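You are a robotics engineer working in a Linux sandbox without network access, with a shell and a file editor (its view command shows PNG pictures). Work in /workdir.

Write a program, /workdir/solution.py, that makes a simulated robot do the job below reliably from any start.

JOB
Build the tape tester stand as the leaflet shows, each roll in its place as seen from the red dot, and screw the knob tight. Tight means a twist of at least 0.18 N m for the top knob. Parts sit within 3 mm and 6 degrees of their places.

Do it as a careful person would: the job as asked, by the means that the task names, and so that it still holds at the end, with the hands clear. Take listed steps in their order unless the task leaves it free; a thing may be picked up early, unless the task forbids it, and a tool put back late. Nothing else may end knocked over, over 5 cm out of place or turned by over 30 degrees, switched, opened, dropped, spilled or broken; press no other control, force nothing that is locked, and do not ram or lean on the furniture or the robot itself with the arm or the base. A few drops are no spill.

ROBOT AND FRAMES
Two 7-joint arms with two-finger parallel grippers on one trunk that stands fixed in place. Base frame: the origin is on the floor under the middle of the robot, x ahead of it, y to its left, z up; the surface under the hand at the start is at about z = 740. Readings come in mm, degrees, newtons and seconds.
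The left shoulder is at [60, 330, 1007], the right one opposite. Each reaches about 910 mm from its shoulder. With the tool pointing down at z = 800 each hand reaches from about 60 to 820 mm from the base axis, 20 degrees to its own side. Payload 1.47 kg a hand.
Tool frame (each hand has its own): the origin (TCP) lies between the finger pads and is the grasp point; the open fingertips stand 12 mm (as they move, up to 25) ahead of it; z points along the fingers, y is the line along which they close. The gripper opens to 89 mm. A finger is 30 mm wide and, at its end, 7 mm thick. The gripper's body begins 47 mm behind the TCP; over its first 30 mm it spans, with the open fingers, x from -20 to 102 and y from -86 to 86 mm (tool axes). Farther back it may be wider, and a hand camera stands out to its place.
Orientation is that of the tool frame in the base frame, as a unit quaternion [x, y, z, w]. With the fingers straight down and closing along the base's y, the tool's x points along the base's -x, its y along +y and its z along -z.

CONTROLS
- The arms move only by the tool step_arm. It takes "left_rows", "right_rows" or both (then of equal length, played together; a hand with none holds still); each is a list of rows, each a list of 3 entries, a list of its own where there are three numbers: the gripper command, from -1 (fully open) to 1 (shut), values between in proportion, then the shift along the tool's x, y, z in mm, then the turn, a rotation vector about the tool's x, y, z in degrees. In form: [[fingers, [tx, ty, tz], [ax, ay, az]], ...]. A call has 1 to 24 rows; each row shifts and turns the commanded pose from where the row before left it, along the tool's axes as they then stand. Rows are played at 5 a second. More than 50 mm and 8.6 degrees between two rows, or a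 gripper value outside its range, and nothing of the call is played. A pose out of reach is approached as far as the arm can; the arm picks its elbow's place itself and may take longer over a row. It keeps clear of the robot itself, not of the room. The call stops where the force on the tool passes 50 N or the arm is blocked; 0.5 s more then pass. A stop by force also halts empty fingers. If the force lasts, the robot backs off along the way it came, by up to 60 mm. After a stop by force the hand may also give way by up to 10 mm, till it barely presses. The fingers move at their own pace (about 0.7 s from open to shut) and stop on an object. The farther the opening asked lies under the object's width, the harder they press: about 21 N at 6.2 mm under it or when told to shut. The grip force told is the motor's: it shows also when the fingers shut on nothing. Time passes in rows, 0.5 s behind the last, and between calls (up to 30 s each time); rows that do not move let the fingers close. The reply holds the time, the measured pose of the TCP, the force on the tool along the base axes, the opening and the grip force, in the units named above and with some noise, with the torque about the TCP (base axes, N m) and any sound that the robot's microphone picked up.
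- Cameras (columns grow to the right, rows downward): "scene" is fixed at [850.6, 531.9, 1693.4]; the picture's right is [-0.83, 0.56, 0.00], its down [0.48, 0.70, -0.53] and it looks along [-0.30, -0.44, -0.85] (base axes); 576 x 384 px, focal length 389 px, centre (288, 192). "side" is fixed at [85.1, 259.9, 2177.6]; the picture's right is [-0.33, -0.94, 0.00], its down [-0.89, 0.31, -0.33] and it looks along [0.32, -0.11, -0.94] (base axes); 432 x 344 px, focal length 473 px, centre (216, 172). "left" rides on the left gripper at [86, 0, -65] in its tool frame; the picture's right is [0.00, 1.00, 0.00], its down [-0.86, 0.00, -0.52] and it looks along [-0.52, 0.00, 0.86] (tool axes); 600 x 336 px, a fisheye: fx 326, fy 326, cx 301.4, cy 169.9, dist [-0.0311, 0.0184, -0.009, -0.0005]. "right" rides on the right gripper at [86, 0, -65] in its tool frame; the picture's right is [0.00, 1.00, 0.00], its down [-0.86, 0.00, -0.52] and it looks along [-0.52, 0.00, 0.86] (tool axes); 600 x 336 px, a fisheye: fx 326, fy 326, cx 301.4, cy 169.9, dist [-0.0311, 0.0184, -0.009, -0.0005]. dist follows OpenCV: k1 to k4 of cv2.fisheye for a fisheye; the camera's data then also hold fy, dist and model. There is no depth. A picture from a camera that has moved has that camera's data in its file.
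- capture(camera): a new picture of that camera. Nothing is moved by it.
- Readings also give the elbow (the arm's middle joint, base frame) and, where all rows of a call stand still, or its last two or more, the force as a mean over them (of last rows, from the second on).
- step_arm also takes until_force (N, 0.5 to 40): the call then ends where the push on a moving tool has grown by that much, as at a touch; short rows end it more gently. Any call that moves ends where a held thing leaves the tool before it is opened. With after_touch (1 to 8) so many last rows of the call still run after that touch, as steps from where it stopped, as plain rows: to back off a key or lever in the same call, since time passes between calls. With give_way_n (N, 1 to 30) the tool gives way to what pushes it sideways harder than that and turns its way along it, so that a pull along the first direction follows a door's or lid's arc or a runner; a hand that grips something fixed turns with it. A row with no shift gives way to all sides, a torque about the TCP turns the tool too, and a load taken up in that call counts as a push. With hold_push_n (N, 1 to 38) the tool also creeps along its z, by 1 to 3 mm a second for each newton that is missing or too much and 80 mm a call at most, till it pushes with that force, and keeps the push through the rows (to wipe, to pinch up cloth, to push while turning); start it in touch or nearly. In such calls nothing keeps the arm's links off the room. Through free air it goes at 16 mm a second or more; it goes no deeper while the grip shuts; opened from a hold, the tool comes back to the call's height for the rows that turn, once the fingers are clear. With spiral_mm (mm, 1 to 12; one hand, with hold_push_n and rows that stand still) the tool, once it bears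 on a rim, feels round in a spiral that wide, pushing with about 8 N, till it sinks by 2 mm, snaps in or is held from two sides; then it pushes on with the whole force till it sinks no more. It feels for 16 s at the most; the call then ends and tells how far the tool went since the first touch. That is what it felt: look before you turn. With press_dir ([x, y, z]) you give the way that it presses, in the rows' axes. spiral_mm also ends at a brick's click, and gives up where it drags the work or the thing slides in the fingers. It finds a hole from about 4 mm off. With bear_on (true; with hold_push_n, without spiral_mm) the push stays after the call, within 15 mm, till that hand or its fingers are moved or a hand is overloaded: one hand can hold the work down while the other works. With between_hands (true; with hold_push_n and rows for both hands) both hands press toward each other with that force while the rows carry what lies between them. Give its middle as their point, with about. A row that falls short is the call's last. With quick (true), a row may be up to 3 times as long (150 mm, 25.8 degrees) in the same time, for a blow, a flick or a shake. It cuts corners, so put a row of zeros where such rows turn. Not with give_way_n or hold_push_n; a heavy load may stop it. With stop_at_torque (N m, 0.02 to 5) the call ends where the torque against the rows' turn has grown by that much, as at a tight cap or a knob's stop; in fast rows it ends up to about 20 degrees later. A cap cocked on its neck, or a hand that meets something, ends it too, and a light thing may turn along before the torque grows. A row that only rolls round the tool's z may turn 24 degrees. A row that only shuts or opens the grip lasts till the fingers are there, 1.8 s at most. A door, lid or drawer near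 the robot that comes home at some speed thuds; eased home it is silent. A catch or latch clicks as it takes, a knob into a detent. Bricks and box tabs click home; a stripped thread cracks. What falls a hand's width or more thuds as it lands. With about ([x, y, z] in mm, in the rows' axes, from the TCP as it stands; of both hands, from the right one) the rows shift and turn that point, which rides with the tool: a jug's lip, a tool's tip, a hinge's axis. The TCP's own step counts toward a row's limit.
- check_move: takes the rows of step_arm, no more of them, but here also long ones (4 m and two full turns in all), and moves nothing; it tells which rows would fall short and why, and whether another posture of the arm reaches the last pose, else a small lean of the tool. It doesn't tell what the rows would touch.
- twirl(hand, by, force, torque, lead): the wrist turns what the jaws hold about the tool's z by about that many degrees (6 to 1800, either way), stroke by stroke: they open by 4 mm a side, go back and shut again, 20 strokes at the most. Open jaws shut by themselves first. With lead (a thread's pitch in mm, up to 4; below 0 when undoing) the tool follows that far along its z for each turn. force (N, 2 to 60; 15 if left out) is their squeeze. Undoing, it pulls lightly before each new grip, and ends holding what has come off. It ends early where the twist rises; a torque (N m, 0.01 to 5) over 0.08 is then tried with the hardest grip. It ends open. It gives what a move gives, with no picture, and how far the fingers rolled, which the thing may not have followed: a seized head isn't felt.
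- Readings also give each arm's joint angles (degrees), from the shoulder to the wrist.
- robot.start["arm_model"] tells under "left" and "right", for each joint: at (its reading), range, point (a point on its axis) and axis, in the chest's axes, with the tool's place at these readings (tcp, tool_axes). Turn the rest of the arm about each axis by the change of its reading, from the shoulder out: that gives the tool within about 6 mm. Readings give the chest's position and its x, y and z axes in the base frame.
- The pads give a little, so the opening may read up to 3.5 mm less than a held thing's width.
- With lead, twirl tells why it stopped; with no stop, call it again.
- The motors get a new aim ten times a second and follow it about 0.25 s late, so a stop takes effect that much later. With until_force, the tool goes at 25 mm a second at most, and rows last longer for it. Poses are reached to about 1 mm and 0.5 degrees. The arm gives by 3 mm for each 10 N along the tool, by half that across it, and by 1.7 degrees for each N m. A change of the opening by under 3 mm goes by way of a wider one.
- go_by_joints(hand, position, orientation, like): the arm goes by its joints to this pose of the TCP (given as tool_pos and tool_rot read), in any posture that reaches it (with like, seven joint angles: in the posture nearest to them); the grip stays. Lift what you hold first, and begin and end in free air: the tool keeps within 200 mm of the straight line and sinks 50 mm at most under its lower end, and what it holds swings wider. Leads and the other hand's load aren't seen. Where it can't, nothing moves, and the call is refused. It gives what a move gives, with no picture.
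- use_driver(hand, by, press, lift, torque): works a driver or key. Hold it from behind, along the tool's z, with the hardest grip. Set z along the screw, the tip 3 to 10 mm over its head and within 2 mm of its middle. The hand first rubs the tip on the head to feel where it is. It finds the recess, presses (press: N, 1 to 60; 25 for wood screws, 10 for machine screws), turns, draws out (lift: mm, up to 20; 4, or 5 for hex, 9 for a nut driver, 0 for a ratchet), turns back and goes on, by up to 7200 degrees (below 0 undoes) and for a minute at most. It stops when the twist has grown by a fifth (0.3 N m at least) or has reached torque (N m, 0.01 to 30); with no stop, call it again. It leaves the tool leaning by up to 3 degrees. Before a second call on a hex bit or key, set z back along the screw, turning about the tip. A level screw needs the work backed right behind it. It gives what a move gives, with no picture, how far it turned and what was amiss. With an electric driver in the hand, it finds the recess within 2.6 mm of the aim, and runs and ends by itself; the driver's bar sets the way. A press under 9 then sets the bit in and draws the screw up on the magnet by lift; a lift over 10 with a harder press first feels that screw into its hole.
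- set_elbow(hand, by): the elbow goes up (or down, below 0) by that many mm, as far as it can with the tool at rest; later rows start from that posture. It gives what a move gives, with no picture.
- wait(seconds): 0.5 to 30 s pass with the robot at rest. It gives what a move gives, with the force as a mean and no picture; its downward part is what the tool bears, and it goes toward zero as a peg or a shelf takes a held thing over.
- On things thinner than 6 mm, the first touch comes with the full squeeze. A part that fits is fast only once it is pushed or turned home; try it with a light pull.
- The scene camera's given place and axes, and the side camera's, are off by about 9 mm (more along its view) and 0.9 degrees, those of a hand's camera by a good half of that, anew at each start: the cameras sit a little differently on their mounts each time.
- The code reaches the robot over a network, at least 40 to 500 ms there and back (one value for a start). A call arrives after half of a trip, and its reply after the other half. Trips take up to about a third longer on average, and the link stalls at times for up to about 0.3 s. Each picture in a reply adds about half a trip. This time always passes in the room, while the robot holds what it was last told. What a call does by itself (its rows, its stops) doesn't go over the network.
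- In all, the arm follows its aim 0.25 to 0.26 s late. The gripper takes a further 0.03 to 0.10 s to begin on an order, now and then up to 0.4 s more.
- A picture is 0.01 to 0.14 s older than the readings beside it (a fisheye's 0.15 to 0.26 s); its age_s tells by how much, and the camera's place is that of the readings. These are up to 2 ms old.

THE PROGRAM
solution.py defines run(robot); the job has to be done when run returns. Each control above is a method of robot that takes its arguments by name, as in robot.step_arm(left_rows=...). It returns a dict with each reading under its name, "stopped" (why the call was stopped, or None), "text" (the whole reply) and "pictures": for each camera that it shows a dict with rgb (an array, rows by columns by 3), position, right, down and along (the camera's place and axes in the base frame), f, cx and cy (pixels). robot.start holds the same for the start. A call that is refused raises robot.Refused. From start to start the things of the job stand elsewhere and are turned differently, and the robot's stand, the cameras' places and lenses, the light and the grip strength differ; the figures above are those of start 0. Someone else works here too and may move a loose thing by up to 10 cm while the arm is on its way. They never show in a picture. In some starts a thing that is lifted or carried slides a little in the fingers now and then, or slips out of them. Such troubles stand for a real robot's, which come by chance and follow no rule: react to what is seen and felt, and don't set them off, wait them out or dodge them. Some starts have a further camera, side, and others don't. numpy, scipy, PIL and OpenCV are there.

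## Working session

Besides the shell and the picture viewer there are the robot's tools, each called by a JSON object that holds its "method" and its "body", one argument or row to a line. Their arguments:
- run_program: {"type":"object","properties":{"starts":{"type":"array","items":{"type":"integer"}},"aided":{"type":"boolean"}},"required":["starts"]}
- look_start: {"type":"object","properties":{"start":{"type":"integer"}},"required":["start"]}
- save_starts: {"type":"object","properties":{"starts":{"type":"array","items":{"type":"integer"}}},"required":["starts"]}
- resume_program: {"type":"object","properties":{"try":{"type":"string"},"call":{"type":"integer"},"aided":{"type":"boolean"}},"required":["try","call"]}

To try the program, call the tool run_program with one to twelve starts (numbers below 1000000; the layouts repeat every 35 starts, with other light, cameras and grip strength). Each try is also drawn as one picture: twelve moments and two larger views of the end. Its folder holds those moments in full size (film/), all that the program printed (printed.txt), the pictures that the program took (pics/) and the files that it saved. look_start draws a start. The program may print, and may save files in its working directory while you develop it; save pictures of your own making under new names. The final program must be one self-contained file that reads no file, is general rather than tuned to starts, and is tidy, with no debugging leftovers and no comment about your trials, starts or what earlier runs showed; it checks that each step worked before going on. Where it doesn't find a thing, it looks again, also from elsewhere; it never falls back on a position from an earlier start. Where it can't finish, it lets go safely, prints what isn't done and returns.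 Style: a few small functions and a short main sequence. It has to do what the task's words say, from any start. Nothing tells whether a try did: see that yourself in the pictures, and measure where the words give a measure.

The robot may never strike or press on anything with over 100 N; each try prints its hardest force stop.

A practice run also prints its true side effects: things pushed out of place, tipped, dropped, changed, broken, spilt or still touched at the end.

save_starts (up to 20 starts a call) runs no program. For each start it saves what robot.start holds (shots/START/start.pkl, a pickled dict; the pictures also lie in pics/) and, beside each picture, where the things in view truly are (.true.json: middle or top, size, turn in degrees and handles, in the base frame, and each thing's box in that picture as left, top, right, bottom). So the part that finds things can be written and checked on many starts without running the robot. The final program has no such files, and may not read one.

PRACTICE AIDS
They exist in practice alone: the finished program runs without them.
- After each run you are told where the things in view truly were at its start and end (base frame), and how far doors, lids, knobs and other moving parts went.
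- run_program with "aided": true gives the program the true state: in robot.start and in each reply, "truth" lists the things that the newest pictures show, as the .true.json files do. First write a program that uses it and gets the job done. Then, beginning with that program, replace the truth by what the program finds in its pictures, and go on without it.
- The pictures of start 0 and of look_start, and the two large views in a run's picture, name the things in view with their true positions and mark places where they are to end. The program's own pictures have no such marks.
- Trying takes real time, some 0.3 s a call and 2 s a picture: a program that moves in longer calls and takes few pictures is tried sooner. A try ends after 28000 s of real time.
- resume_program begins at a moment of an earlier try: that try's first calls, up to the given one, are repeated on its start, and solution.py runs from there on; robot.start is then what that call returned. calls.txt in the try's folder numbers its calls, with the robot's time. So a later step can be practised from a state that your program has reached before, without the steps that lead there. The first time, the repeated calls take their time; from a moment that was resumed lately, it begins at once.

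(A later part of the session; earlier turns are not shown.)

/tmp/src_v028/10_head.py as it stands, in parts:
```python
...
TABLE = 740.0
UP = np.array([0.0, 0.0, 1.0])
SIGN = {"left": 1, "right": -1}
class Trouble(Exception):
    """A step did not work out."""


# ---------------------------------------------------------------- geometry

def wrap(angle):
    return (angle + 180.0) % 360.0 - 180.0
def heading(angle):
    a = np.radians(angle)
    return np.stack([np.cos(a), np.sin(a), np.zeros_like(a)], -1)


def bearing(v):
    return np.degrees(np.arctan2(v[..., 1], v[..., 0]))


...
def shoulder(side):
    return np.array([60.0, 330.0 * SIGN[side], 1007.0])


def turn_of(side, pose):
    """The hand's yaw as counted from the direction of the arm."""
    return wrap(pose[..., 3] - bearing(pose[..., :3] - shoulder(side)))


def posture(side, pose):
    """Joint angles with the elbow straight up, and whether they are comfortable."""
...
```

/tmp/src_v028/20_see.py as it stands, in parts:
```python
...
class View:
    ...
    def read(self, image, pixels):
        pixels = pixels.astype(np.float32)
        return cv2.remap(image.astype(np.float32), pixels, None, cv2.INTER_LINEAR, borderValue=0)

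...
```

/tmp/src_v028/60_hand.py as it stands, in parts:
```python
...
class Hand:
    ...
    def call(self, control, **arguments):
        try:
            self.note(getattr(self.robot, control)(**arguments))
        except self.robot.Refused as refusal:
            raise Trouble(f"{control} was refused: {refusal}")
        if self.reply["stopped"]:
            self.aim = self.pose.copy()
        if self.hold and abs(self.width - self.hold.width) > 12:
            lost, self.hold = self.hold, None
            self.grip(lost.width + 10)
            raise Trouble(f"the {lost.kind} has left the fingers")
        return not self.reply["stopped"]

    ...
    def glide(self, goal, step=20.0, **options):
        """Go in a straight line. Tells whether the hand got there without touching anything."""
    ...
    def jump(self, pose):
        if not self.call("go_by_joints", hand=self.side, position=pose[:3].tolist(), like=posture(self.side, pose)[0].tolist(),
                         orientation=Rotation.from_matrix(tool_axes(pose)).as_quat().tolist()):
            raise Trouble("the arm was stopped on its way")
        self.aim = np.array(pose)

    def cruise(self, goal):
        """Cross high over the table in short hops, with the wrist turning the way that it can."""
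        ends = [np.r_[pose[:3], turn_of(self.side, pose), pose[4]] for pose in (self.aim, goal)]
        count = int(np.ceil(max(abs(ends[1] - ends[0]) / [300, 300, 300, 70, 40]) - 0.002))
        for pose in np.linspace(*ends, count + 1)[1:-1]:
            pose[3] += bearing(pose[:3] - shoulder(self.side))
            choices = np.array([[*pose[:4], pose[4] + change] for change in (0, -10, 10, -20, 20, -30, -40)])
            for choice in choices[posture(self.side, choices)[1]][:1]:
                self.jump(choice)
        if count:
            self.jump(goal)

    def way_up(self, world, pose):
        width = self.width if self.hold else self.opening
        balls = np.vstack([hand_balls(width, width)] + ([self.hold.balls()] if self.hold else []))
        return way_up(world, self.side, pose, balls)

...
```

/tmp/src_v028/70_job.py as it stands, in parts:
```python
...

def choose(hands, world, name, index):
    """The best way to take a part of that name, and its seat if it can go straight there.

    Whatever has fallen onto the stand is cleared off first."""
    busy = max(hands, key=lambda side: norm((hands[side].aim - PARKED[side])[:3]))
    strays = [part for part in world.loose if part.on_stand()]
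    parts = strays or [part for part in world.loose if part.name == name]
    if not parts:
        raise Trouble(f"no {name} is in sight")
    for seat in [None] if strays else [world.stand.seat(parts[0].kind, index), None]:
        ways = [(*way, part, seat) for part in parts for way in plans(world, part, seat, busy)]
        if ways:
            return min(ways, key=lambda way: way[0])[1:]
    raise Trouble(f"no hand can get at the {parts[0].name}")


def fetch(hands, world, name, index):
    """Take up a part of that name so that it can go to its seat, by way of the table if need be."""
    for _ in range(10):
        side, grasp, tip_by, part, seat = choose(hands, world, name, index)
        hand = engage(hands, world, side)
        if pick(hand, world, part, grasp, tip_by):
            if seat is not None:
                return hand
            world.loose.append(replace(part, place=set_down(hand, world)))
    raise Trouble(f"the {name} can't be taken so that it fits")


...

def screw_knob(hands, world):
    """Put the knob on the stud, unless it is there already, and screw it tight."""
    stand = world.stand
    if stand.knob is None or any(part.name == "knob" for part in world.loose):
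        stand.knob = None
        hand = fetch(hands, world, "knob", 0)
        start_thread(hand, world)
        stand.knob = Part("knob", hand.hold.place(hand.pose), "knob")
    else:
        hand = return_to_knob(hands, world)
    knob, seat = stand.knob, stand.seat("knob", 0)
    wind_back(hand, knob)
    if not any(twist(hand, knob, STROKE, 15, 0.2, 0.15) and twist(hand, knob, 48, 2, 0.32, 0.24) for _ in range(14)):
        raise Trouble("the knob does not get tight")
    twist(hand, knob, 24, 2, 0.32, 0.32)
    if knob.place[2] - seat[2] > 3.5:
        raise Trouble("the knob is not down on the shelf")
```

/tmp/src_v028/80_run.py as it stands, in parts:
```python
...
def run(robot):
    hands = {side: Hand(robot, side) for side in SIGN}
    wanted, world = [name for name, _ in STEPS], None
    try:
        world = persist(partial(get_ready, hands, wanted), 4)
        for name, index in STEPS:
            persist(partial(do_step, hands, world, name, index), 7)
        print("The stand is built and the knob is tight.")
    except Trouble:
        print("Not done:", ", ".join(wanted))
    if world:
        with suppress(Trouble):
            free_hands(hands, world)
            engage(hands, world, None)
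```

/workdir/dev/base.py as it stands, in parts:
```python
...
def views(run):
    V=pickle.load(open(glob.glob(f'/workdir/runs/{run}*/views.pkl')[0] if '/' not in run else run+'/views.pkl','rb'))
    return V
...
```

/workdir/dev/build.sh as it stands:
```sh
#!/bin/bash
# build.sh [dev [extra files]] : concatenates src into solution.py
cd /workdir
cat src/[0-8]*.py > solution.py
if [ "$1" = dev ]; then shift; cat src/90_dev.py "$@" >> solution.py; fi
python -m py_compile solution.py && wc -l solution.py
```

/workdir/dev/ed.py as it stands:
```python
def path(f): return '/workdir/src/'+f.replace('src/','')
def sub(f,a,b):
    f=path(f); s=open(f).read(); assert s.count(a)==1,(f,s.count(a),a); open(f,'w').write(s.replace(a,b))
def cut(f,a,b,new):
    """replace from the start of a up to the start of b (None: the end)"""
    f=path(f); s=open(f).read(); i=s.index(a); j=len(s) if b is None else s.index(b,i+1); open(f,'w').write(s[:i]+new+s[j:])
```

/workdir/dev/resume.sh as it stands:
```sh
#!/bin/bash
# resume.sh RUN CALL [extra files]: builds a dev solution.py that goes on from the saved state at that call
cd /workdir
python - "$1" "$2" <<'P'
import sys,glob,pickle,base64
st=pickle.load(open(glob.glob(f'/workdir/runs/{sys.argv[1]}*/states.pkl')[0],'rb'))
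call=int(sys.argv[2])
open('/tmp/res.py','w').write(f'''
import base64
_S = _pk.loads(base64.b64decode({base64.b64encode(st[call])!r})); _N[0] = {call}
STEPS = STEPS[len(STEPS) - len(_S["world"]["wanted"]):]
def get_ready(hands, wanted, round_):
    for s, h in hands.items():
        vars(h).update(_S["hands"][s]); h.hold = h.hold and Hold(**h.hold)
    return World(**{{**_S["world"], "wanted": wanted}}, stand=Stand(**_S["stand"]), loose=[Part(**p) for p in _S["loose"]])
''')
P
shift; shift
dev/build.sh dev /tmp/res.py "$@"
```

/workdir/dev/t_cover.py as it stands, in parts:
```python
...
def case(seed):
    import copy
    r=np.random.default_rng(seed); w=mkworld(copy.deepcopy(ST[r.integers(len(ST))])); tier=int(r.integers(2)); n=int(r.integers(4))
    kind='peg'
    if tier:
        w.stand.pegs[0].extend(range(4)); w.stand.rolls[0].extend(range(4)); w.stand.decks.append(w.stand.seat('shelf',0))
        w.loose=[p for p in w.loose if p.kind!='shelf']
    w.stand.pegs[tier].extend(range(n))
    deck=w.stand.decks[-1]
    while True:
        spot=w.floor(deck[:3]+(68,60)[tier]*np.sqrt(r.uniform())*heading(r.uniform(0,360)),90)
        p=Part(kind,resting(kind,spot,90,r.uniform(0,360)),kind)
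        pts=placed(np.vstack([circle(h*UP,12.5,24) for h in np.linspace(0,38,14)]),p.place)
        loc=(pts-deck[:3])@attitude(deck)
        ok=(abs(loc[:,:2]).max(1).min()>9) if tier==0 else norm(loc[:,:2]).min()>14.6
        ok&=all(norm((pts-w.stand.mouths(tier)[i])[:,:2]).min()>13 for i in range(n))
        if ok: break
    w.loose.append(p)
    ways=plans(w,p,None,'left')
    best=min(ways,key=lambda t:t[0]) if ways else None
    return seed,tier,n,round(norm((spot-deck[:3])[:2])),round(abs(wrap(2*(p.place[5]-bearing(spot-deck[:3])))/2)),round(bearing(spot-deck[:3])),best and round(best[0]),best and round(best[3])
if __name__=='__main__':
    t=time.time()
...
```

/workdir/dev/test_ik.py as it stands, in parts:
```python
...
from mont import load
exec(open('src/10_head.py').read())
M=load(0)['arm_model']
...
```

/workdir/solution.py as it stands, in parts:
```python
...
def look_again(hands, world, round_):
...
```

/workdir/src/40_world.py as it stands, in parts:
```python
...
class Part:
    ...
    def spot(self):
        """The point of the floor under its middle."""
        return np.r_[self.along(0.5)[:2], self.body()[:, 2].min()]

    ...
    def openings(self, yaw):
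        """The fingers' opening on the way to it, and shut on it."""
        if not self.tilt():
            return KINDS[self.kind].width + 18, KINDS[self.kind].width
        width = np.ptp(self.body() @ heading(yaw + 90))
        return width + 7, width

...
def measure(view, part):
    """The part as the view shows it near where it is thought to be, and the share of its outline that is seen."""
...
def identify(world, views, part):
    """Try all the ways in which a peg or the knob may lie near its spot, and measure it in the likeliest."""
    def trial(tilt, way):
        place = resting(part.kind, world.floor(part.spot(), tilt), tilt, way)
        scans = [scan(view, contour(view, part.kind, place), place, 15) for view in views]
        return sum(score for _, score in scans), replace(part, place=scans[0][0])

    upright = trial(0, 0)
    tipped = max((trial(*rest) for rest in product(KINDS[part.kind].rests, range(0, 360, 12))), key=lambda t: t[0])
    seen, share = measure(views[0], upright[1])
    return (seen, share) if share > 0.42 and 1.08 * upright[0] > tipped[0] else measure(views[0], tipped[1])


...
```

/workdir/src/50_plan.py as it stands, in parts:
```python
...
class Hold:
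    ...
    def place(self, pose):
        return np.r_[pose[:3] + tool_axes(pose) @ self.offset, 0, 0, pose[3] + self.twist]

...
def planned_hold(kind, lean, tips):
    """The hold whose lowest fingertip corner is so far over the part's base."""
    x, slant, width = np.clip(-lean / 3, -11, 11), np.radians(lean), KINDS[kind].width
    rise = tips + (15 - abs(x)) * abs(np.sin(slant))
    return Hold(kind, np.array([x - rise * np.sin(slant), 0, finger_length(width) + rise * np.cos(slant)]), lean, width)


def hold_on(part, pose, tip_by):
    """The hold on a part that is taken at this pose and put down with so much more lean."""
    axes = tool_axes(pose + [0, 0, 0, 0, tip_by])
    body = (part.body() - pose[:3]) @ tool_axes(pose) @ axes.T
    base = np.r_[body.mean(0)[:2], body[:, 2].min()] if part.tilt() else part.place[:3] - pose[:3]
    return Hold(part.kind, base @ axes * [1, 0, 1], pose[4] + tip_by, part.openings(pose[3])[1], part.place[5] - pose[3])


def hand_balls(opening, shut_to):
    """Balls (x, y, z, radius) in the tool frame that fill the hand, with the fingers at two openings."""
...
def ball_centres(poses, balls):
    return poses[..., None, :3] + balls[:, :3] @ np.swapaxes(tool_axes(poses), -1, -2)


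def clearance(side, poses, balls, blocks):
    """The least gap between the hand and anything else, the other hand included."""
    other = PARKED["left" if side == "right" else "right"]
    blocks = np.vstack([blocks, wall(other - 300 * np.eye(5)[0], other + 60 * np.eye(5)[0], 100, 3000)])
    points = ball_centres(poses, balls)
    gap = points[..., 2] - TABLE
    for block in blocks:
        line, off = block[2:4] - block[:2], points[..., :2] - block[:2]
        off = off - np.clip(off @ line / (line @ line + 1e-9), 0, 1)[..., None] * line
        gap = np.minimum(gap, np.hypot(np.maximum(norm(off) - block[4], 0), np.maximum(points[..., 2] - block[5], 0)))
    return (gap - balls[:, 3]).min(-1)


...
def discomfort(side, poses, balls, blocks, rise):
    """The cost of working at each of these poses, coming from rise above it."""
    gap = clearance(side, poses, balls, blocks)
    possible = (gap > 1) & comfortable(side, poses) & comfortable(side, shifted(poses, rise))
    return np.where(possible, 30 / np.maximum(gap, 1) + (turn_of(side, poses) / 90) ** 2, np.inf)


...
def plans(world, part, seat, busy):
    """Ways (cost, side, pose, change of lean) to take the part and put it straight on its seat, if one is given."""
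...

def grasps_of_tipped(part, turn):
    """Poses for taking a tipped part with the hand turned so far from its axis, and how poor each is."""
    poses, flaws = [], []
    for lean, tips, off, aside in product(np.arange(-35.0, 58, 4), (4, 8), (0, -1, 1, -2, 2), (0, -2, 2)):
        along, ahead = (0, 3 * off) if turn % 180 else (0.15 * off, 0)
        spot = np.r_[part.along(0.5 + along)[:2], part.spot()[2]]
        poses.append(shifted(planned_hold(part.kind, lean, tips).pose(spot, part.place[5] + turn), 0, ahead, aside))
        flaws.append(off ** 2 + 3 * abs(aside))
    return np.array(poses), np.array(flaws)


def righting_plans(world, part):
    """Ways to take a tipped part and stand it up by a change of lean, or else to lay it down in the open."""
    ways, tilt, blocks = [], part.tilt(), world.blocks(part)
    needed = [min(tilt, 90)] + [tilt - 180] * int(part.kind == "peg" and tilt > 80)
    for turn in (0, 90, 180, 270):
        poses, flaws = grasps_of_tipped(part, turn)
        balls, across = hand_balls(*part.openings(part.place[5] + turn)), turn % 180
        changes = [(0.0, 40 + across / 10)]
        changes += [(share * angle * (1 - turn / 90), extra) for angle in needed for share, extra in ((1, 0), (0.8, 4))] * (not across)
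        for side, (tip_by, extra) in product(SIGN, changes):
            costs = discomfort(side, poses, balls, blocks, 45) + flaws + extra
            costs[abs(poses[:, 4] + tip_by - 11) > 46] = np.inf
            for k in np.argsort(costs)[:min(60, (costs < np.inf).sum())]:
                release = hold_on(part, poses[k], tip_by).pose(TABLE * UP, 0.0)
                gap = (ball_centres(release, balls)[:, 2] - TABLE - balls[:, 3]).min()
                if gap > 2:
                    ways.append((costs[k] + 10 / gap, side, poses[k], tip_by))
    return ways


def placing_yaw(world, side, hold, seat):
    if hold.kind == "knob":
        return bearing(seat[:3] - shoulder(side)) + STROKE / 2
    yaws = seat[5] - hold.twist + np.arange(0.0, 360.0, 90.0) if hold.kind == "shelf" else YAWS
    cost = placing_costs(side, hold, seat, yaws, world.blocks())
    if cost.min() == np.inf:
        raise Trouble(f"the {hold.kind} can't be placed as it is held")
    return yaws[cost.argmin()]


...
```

View /workdir/view/a.png

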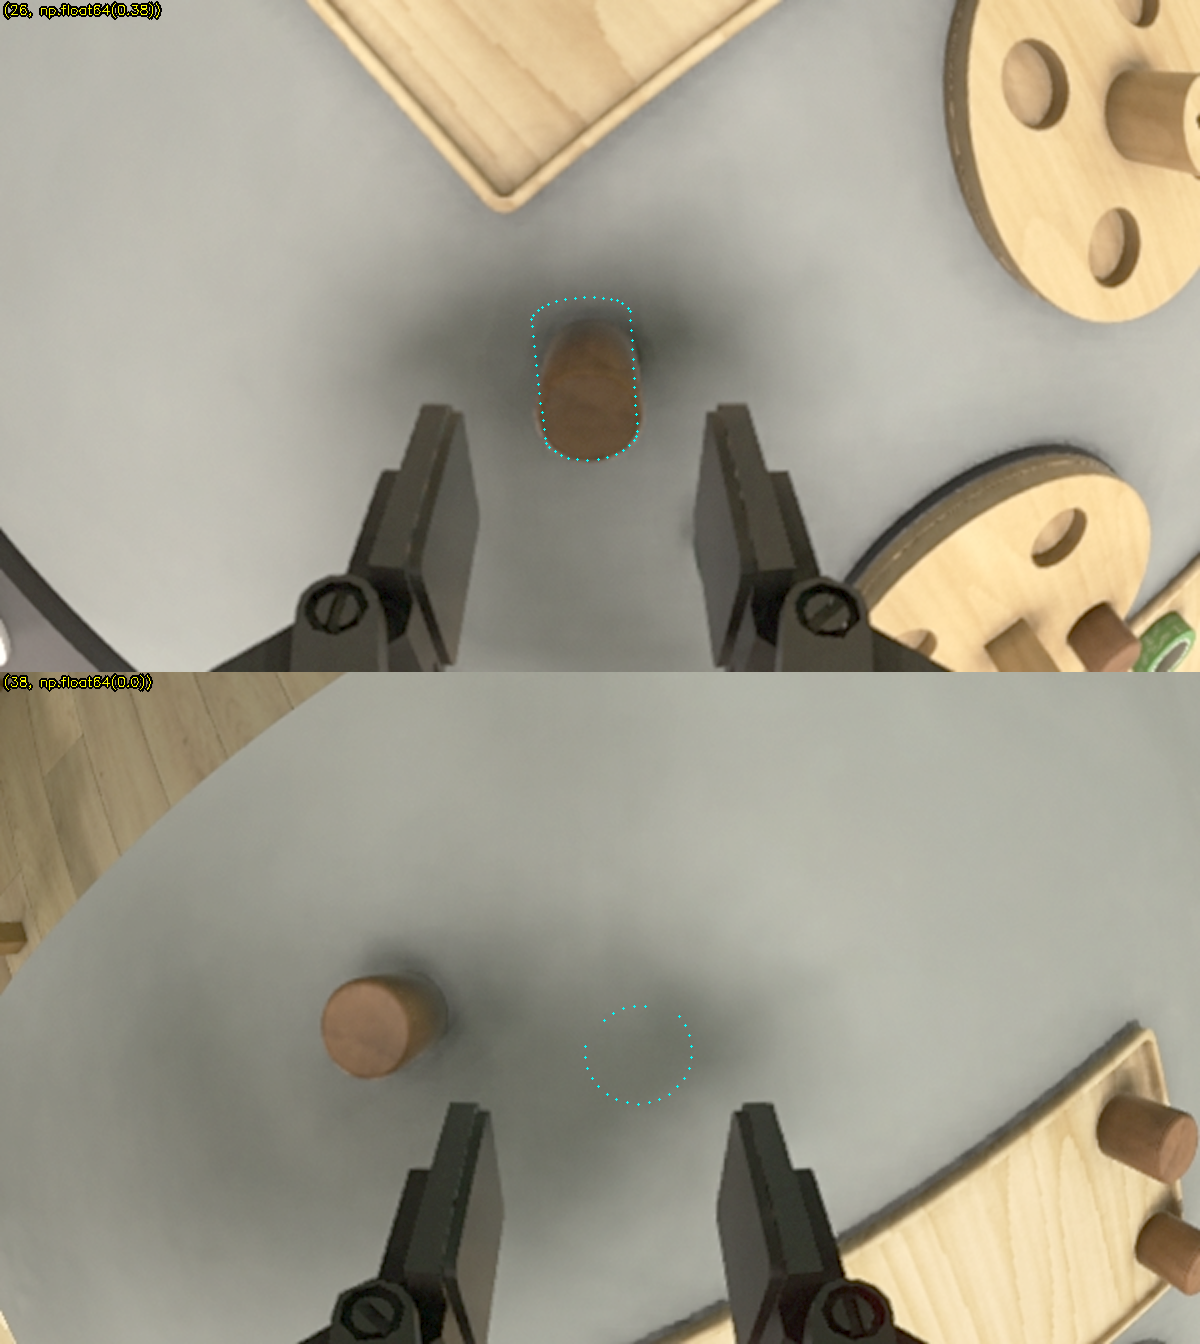

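```bash
cd /workdir; python - <<'E'
exec(open('dev/ed.py').read())
sub('40_world.py','''    seen, share = measure(views[0], upright[1])
    return (seen, share) if share > 0.42 and 1.08 * upright[0] > tipped[0] else measure(views[0], tipped[1])
''','''    standing, lying = measure(views[0], upright[1]), measure(views[0], tipped[1])
    stands = standing[1] > 0.42 and (1.08 * upright[0] > tipped[0] or standing[1] > lying[1] + 0.1)
    return standing if stands else lying
''')
sub('10_head.py','''    """A step did not work out."""
''','''    """A step did not work out."""


class Refusal(Trouble):
    """The robot refused a call, and nothing moved."""
''')
sub('60_hand.py','raise Trouble(f"{control} was refused','raise Refusal(f"{control} was refused')
cut('60_hand.py','    def cruise','    def way_up','''    def hop(self, choices):
        """Jump to the first of these poses to which the arm finds a way."""
        for pose in choices:
            with suppress(Refusal):
                return self.jump(pose)

    def cruise(self, goal):
        """Cross high over the table in short hops, with the wrist turning the way that it can."""
        ends = [np.r_[pose[:3], turn_of(self.side, pose), pose[4]] for pose in (self.aim, goal)]
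        count = int(np.ceil(max(abs(ends[1] - ends[0]) / [300, 300, 300, 70, 40]) - 0.002))
        for pose in np.linspace(*ends, count + 1)[1:-1]:
            pose[3] += bearing(pose[:3] - shoulder(self.side))
            choices = np.array([[*pose[:4], min(pose[4], 30) + change] for change in (0, -10, 10, -20, 20, -30)])
            self.hop(choices[posture(self.side, choices)[1]])
        self.hop([goal] if count else [])
        if not self.glide(goal):
            raise Trouble("the arm was stopped on its way")

''')
sub('70_job.py','''def choose(hands, world, name, index):
    """The best way to take a part of that name, and its seat if it can go straight there.

    Whatever has fallen onto the stand is cleared off first."""''','''def choose(hands, world, name, index, round_):
    """A way to take a part of that name, and its seat if it can go straight there.

    Whatever has fallen onto the stand is cleared off first. Late rounds pass over the best ways."""''')
sub('70_job.py','return min(ways, key=lambda way: way[0])[1:]','return sorted(ways, key=lambda way: way[0])[max(round_ - 2, 0) % len(ways)][1:]')
sub('70_job.py','def fetch(hands, world, name, index):','def fetch(hands, world, name, index, round_):')
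sub('70_job.py','choose(hands, world, name, index)\n','choose(hands, world, name, index, round_)\n')
sub('70_job.py','def screw_knob(hands, world):','def screw_knob(hands, world, round_):')
sub('70_job.py','fetch(hands, world, "knob", 0)','fetch(hands, world, "knob", 0, round_)')
sub('80_run.py','screw_knob(hands, world)','screw_knob(hands, world, round_)')
sub('80_run.py','fetch(hands, world, name, index)','fetch(hands, world, name, index, round_)')
E
OMP_NUM_THREADS=1 python dev/t_cover.py 300; cat dev/t_stock.py | head -40
```

```text
Still running in the background as job /tmp/bash_jobs.1000/ead517e33bb9 (pid 6828).
```

```bash
cd /workdir; kill -- -$(cat /tmp/bash_jobs.1000/ead517e33bb9/pid); python - <<'E'
exec(open('dev/ed.py').read())
cut('src/50_plan.py','def righting_plans','def placing_yaw','''def righting_plans(world, part):
    """Ways to take a tipped part and stand it up by a change of lean, or else to lay it down in the open."""
    ways, tilt, blocks = [], part.tilt(), world.blocks(part)
    needed = [min(tilt, 90)] + [tilt - 180] * int(part.kind == "peg" and tilt > 80)
    for turn in (0, 90, 180, 270):
        poses, flaws = grasps_of_tipped(part, turn)
        balls, across = hand_balls(*part.openings(part.place[5] + turn)), turn % 180
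        costs = {side: discomfort(side, poses, balls, blocks, 45) + flaws for side in SIGN}
        changes = [(0.0, 40 + across / 10)]
        changes += [(share * angle * (1 - turn / 90), extra) for angle in needed for share, extra in ((1, 0), (0.8, 4))] * (not across)
        for side, (tip_by, extra) in product(SIGN, changes):
            usable = [k for k in np.argsort(costs[side]) if costs[side][k] < np.inf and -35 <= poses[k, 4] + tip_by <= 57]
            for k in usable[:40]:
                release = hold_on(part, poses[k], tip_by).pose(TABLE * UP, 0.0)
                gap = (ball_centres(release, balls)[:, 2] - TABLE - balls[:, 3]).min()
                if gap > 2:
                    ways.append((costs[side][k] + extra + 10 / gap, side, poses[k], tip_by))
    return ways


''')
sub('50_plan.py','''    gap = points[..., 2] - TABLE
    for block in blocks:
''','''    gap = points[..., 2] - TABLE
    for block in blocks:
''')
E
cat > /tmp/b.py <<'E'
src=open('/workdir/dev/t_cover.py').read().replace("if __name__=='__main__':","if 0:").replace("    ways=plans(w,p,None,'left')","    return w,p")
exec(src)
import cProfile,pstats
w,p=case(3); print(len(w.blocks(p)))
cProfile.run("plans(w,p,None,'left')",'/tmp/prof'); pstats.Stats('/tmp/prof').sort_stats('cumtime').print_stats(12)
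E
OMP_NUM_THREADS=1 python /tmp/b.py | tail -22 | cut -c1-150
```

```text
Tue Dec 22 18:46:22 2026    /tmp/prof

         1246353 function calls in 3.827 seconds

   Ordered by: cumulative time
   List reduced from 127 to 12 due to restriction <12>

   ncalls  tottime  percall  cumtime  percall filename:lineno(function)
        1    0.000    0.000    3.827    3.827 {built-in method builtins.exec}
        1    0.000    0.000    3.827    3.827 <string>:1(<module>)
        1    0.000    0.000    3.827    3.827 /workdir/src/50_plan.py:122(plans)
        1    0.011    0.011    3.827    3.827 /workdir/src/50_plan.py:155(righting_plans)
        8    0.000    0.000    1.845    0.231 /workdir/src/50_plan.py:109(discomfort)
        8    1.146    0.143    1.783    0.223 /workdir/src/50_plan.py:73(clearance)
        4    0.026    0.007    1.636    0.409 /workdir/src/50_plan.py:144(grasps_of_tipped)
     2880    0.011    0.000    0.712    0.000 /workdir/src/40_world.py:52(spot)
     3527    0.005    0.000    0.644    0.000 /workdir/src/40_world.py:49(body)
     1576    0.005    0.000    0.619    0.000 /workdir/src/10_head.py:47(norm)
     6278    0.559    0.000    0.559    0.000 {method 'reduce' of 'numpy.ufunc' objects}
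```

```bash
cd /workdir; python - <<'E'
exec(open('dev/ed.py').read())
cut('src/50_plan.py','def grasps_of_tipped','def righting_plans','''def grasps_of_tipped(part, turn):
    """Poses for taking a tipped part with the hand turned so far from its axis, and how far off its middle each is."""
    yaw, spots, flaws = part.place[5] + turn, [], []
    for off, aside in product((0, -1, 1, -2, 2), (0, -2, 2)):
        along, ahead = (0, 3 * off) if turn % 180 else (0.15 * off, 0)
        spots.append(np.r_[part.along(0.5 + along)[:2], part.spot()[2]] + ahead * heading(yaw) + aside * heading(yaw + 90))
        flaws.append(off ** 2 + 3 * abs(aside))
    holds = [planned_hold(part.kind, lean, tips) for lean, tips in product(np.arange(-35.0, 58, 4), (4, 8))]
    return np.array([hold.pose(spot, yaw) for hold in holds for spot in spots]), np.tile(flaws, len(holds))


''')
E
OMP_NUM_THREADS=1 timeout 560 python dev/t_cover.py 200
```

```text
no plan 6 of 200 only lay down 27 t 205.5061423778534
[(12, 0, 3, 44, 5, 163), (25, 0, 3, 30, 73, -3), (149, 0, 3, 30, 1, 176), (160, 1, 1, 36, 3, -129), (183, 1, 3, 46, 33, -102), (193, 1, 3, 44, 0, 174)]
```

```bash
cd /workdir; cat > dev/x_one.py <<'E'

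# dev: begin with a survey, stop after one step
_gr = get_ready
def get_ready(hands, wanted, round_):
    w = _gr(hands, wanted, round_); look_again(hands, w, 0); return w
_ds2 = do_step
def do_step(*a):
    _ds2(*a); raise SystemExit
E
dev/resume.sh 028_start29 68 dev/x_one.py; wc -l solution.py
```

```text
1486 solution.py
1486 solution.py
```

{"method": "resume_program", "body": {
  "try": "028_start29",
  "call": 68
}}

```text
start 29: the program ran to its end; ended at 403 s after 160 calls; force stops 0; side effects: none; picture: runs/029_start29/film.png
truly, at the start (base frame, mm): tester stand foot middle [422.0, 19.0, 817.0], turned 120.0 degrees; wooden peg middle [510.0, 399.0, 759.0], turned 9.0 degrees; red tester roll middle [446.0, -219.0, 750.0], turned 158.0 degrees; wooden peg middle [704.0, 421.0, 759.0], turned -101.0 degrees; yellow tester roll middle [444.0, -146.0, 750.0], turned 172.0 degrees; wooden peg middle [336.0, 281.0, 759.0], turned 27.0 degrees; green tester roll middle [738.0, 9.0, 750.0], turned 6.0 degrees; wooden peg middle [544.0, 201.0, 759.0], turned 15.0 degrees; blue tester roll middle [566.0, -398.0, 750.0], turned 54.0 degrees; round shelf middle [614.0, 96.0, 765.0], turned -92.0 degrees; wooden peg middle [851.0, 300.0, 759.0], turned -135.0 degrees; pink tester roll middle [554.0, -179.0, 754.0], turned 20.0 degrees; wooden peg middle [490.0, 171.0, 759.0], turned 143.0 degrees; orange tester roll middle [708.0, -161.0, 754.0], turned -150.0 degrees; wooden peg middle [608.0, 432.0, 759.0], turned -136.0 degrees; teal tester roll middle [610.0, -48.0, 750.0], turned -109.0 degrees
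truly, at the end (base frame, mm): tester stand foot middle [422.0, 19.0, 817.0], turned 120.0 degrees; wooden peg middle [510.0, 399.0, 759.0], turned 9.0 degrees; red tester roll middle [446.0, -219.0, 750.0], turned 158.0 degrees; wooden peg middle [379.0, 180.0, 759.0], turned 140.0 degrees; yellow tester roll middle [444.0, -146.0, 750.0], turned 172.0 degrees; wooden peg middle [336.0, 281.0, 759.0], turned 27.0 degrees; green tester roll middle [738.0, 9.0, 750.0], turned 6.0 degrees; wooden peg middle [544.0, 201.0, 759.0], turned 15.0 degrees; blue tester roll middle [566.0, -398.0, 750.0], turned 54.0 degrees; round shelf middle [614.0, 96.0, 765.0], turned -92.0 degrees; wooden peg middle [851.0, 300.0, 759.0], turned -135.0 degrees; pink tester roll middle [554.0, -179.0, 754.0], turned 20.0 degrees; wooden peg middle [422.0, 339.0, 759.0], turned -123.0 degrees; orange tester roll middle [708.0, -161.0, 754.0], turned -150.0 degrees; wooden peg middle [435.0, 69.0, 773.0], turned 93.0 degrees; teal tester roll middle [610.0, -48.0, 750.0], turned -109.0 degrees
trouble: the peg has left the fingers
trouble: the peg has left the fingers
```

```bash
cd /workdir; grep -n "STEP\|TROUBLE\|TIPPED\|VIA\|SLID\|heard" runs/029_start29/log.txt | cut -c1-160; grep -n -B12 -A2 "TROUBLE" runs/029_start29/log.txt | cut -c1-170
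```

```text
21:TIPPED peg [451.  21. 764.] 91 135 0.91
23:STEP peg 0 round 0 call 91
24:VIA right [470.   2. 798. 135.  57.] tip_by -89 peg [451.  21. 764.] 91
69:TROUBLE the peg has left the fingers
71:STEP peg 0 round 1 call 134
92:TIPPED peg [450.  71. 764.] 89 5 0.71
94:VIA left [465.  73. 798. 185.  57.] tip_by -89 peg [450.  71. 764.] 89
115:TROUBLE the peg has left the fingers
117:STEP peg 0 round 2 call 178
57-   fit v9 sight [489.4 170.9 740.    0.    0.   -6.9] d [-0.    0.12  0.    0.    0.    0.  ] q 1.00
58-#125 221.7 r step  at [487.3 169.8 784.8  20.2  25.2] e [ 0.7  0.1 -0.2] w 25.6/21.4 F [0.6, -0.5, 0.6]  
59-#126 223.2 r step  at [486.  169.6 830.   20.2  25.2] e [-0.6 -0.1  0. ] w 25.6/21.6 F [0.9, -0.1, 0.3]  
60-#127 225.7 r step  at [486.6 170.4 984.6  20.1  25. ] e [ 0.   0.7 -0.4] w 25.6/22.1 F [0.4, 0.7, -0.1]  
61-#128 227.4 r go_b  at [440.  118.2 985.8 -20.1  25. ] e [-0. -0.  0.] w 25.6/21.9 F [-0.6, -0.2, -0.3]  
62-#129 229.0 r go_b  at [392.8  67.2 985.  -59.8  25. ] e [-0. -0.  0.] w 25.6/21.2 F [0.0, -0.2, 0.2]  
63-#130 230.1 r wait  at [392.8  67.2 985.1 -59.7  25. ] e [-0.4  0.2  0.1] w 25.6/21.7 F [0.7, -0.1, -0.6]  
64-   fit v10 check_hold [394.   65.  939.2   0.    0.  -86.8] d [ 0.12 -0.32 -0.99  0.    0.    0.  ] q 0.93
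65-   fit v10 check_hold [393.9  65.2 939.    0.3   0.2 -86.8] d [-0.05 -0.12 -1.18  0.27  0.16  0.  ] q 0.93
66-   fit v10 find_stand [421.6  19.5 740.    0.    0.   30.4] d [ 0.35  1.07  0.    0.    0.   -0.17] q 1.00
67-#132 231.6 r go_b  at [433.1  71.7 984.6 -60.   25. ] e [ 0.  0. -0.] w 25.6/22.5 F [0.0, -0.2, -0.8]  
68-#134 239.7 r step  at [432.7  70.8 827.7 -60.   25.1] e [-0.2 -0.1 -0.1] w 35.9/0.1 F [0.4, 0.2, 0.3]  
69:TROUBLE the peg has left the fingers
70-#134 239.7 r step {'until_force': 4} at [432.7  70.8 827.7 -60.   25.1] e [-0.4 -0.1 10.8] w 35.9/0.1 F [0.4, 0.2, 0.3]  
71-STEP peg 0 round 1 call 134
--
103-   fit v17 sight [431.9  68.5 776.8 -11.   89.7   7. ] d [ 0.6  -0.87  0.38 -2.41  1.05  1.54] q 0.93
104-#167 297.3 l step {'until_force': 4} at [ 465.4   73.4  838.2 -174.5   57.2] e [-0.3  1.1  0.4] w 32.7/0.1 F [-0.5, -0.1, 0.6]  
105-#168 299.5 l step {'until_force': 4} at [ 466.1   72.4  797.5 -174.4   57.1] e [ 0.4  0.1 -0.3] w 33.2/0.1 F [-0.5, -0.2, -0.4]  
106-#169 300.6 l wait  at [ 466.1   72.4  797.4 -174.6   57.2] e [ 0.4  0.1 -0.4] w 33.1/0.0 F [-0.4, 0.4, 0.0]  
107-   fit v18 sight [431.6  68.6 776.2 -11.   88.8   7.1] d [-0.33  0.05 -0.57  0.01 -0.91  0.09] q 0.84
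108-#171 301.8 l step  at [ 466.1   72.4  797.4 -174.5   57.1] e [ 0.4  0.1 -0.4] w 25.5/22.1 F [-0.2, -0.6, -0.7]  
109-#172 303.4 l step  at [ 465.5   72.7  842.3 -174.4   57.2] e [-0.2  0.4 -0.5] w 25.5/22.0 F [-0.5, 0.7, 0.4]  
110-#173 305.9 l step  at [ 465.5   75.5  986.1 -174.6   57.2] e [-0.2  3.2  1.1] w 25.5/21.7 F [-0.1, -0.3, -0.1]  
111-#174 308.0 l go_b  at [ 457.7  161.9  984.9 -118.1   27.3] e [-0.  0. -0.] w 25.5/22.2 F [0.4, 0.2, -0.4]  
112-#175 310.2 l go_b  at [449.1 250.5 985.1 -59.7  -2.5] e [-0.  0.  0.] w 25.5/22.1 F [0.1, -1.4, 0.0]  
113-#176 311.9 l go_b  at [441.4 340.  985.3   0.1 -32. ] e [-0.  0.  0.] w 25.5/21.2 F [-0.5, 0.5, 0.9]  
114-#178 316.6 l step  at [441.1 340.9 916.3  -0.  -31.9] e [-0.2  0.  -0.2] w 36.8/0.0 F [-0.6, -0.3, 0.0]  
115:TROUBLE the peg has left the fingers
116-#178 316.6 l step {'until_force': 4} at [441.1 340.9 916.3  -0.  -31.9] e [  0.2   0.9 111. ] w 36.8/0.0 F [-0.6, -0.3, 0.0]  
117-STEP peg 0 round 2 call 178
```

```bash
cd /workdir; sed -i 's/name, index), 7)/name, index), 10)/' src/80_run.py; dev/build.sh dev; rm -rf /tmp/src_v030; cp -r src /tmp/src_v030
```

```text
1470 solution.py
```

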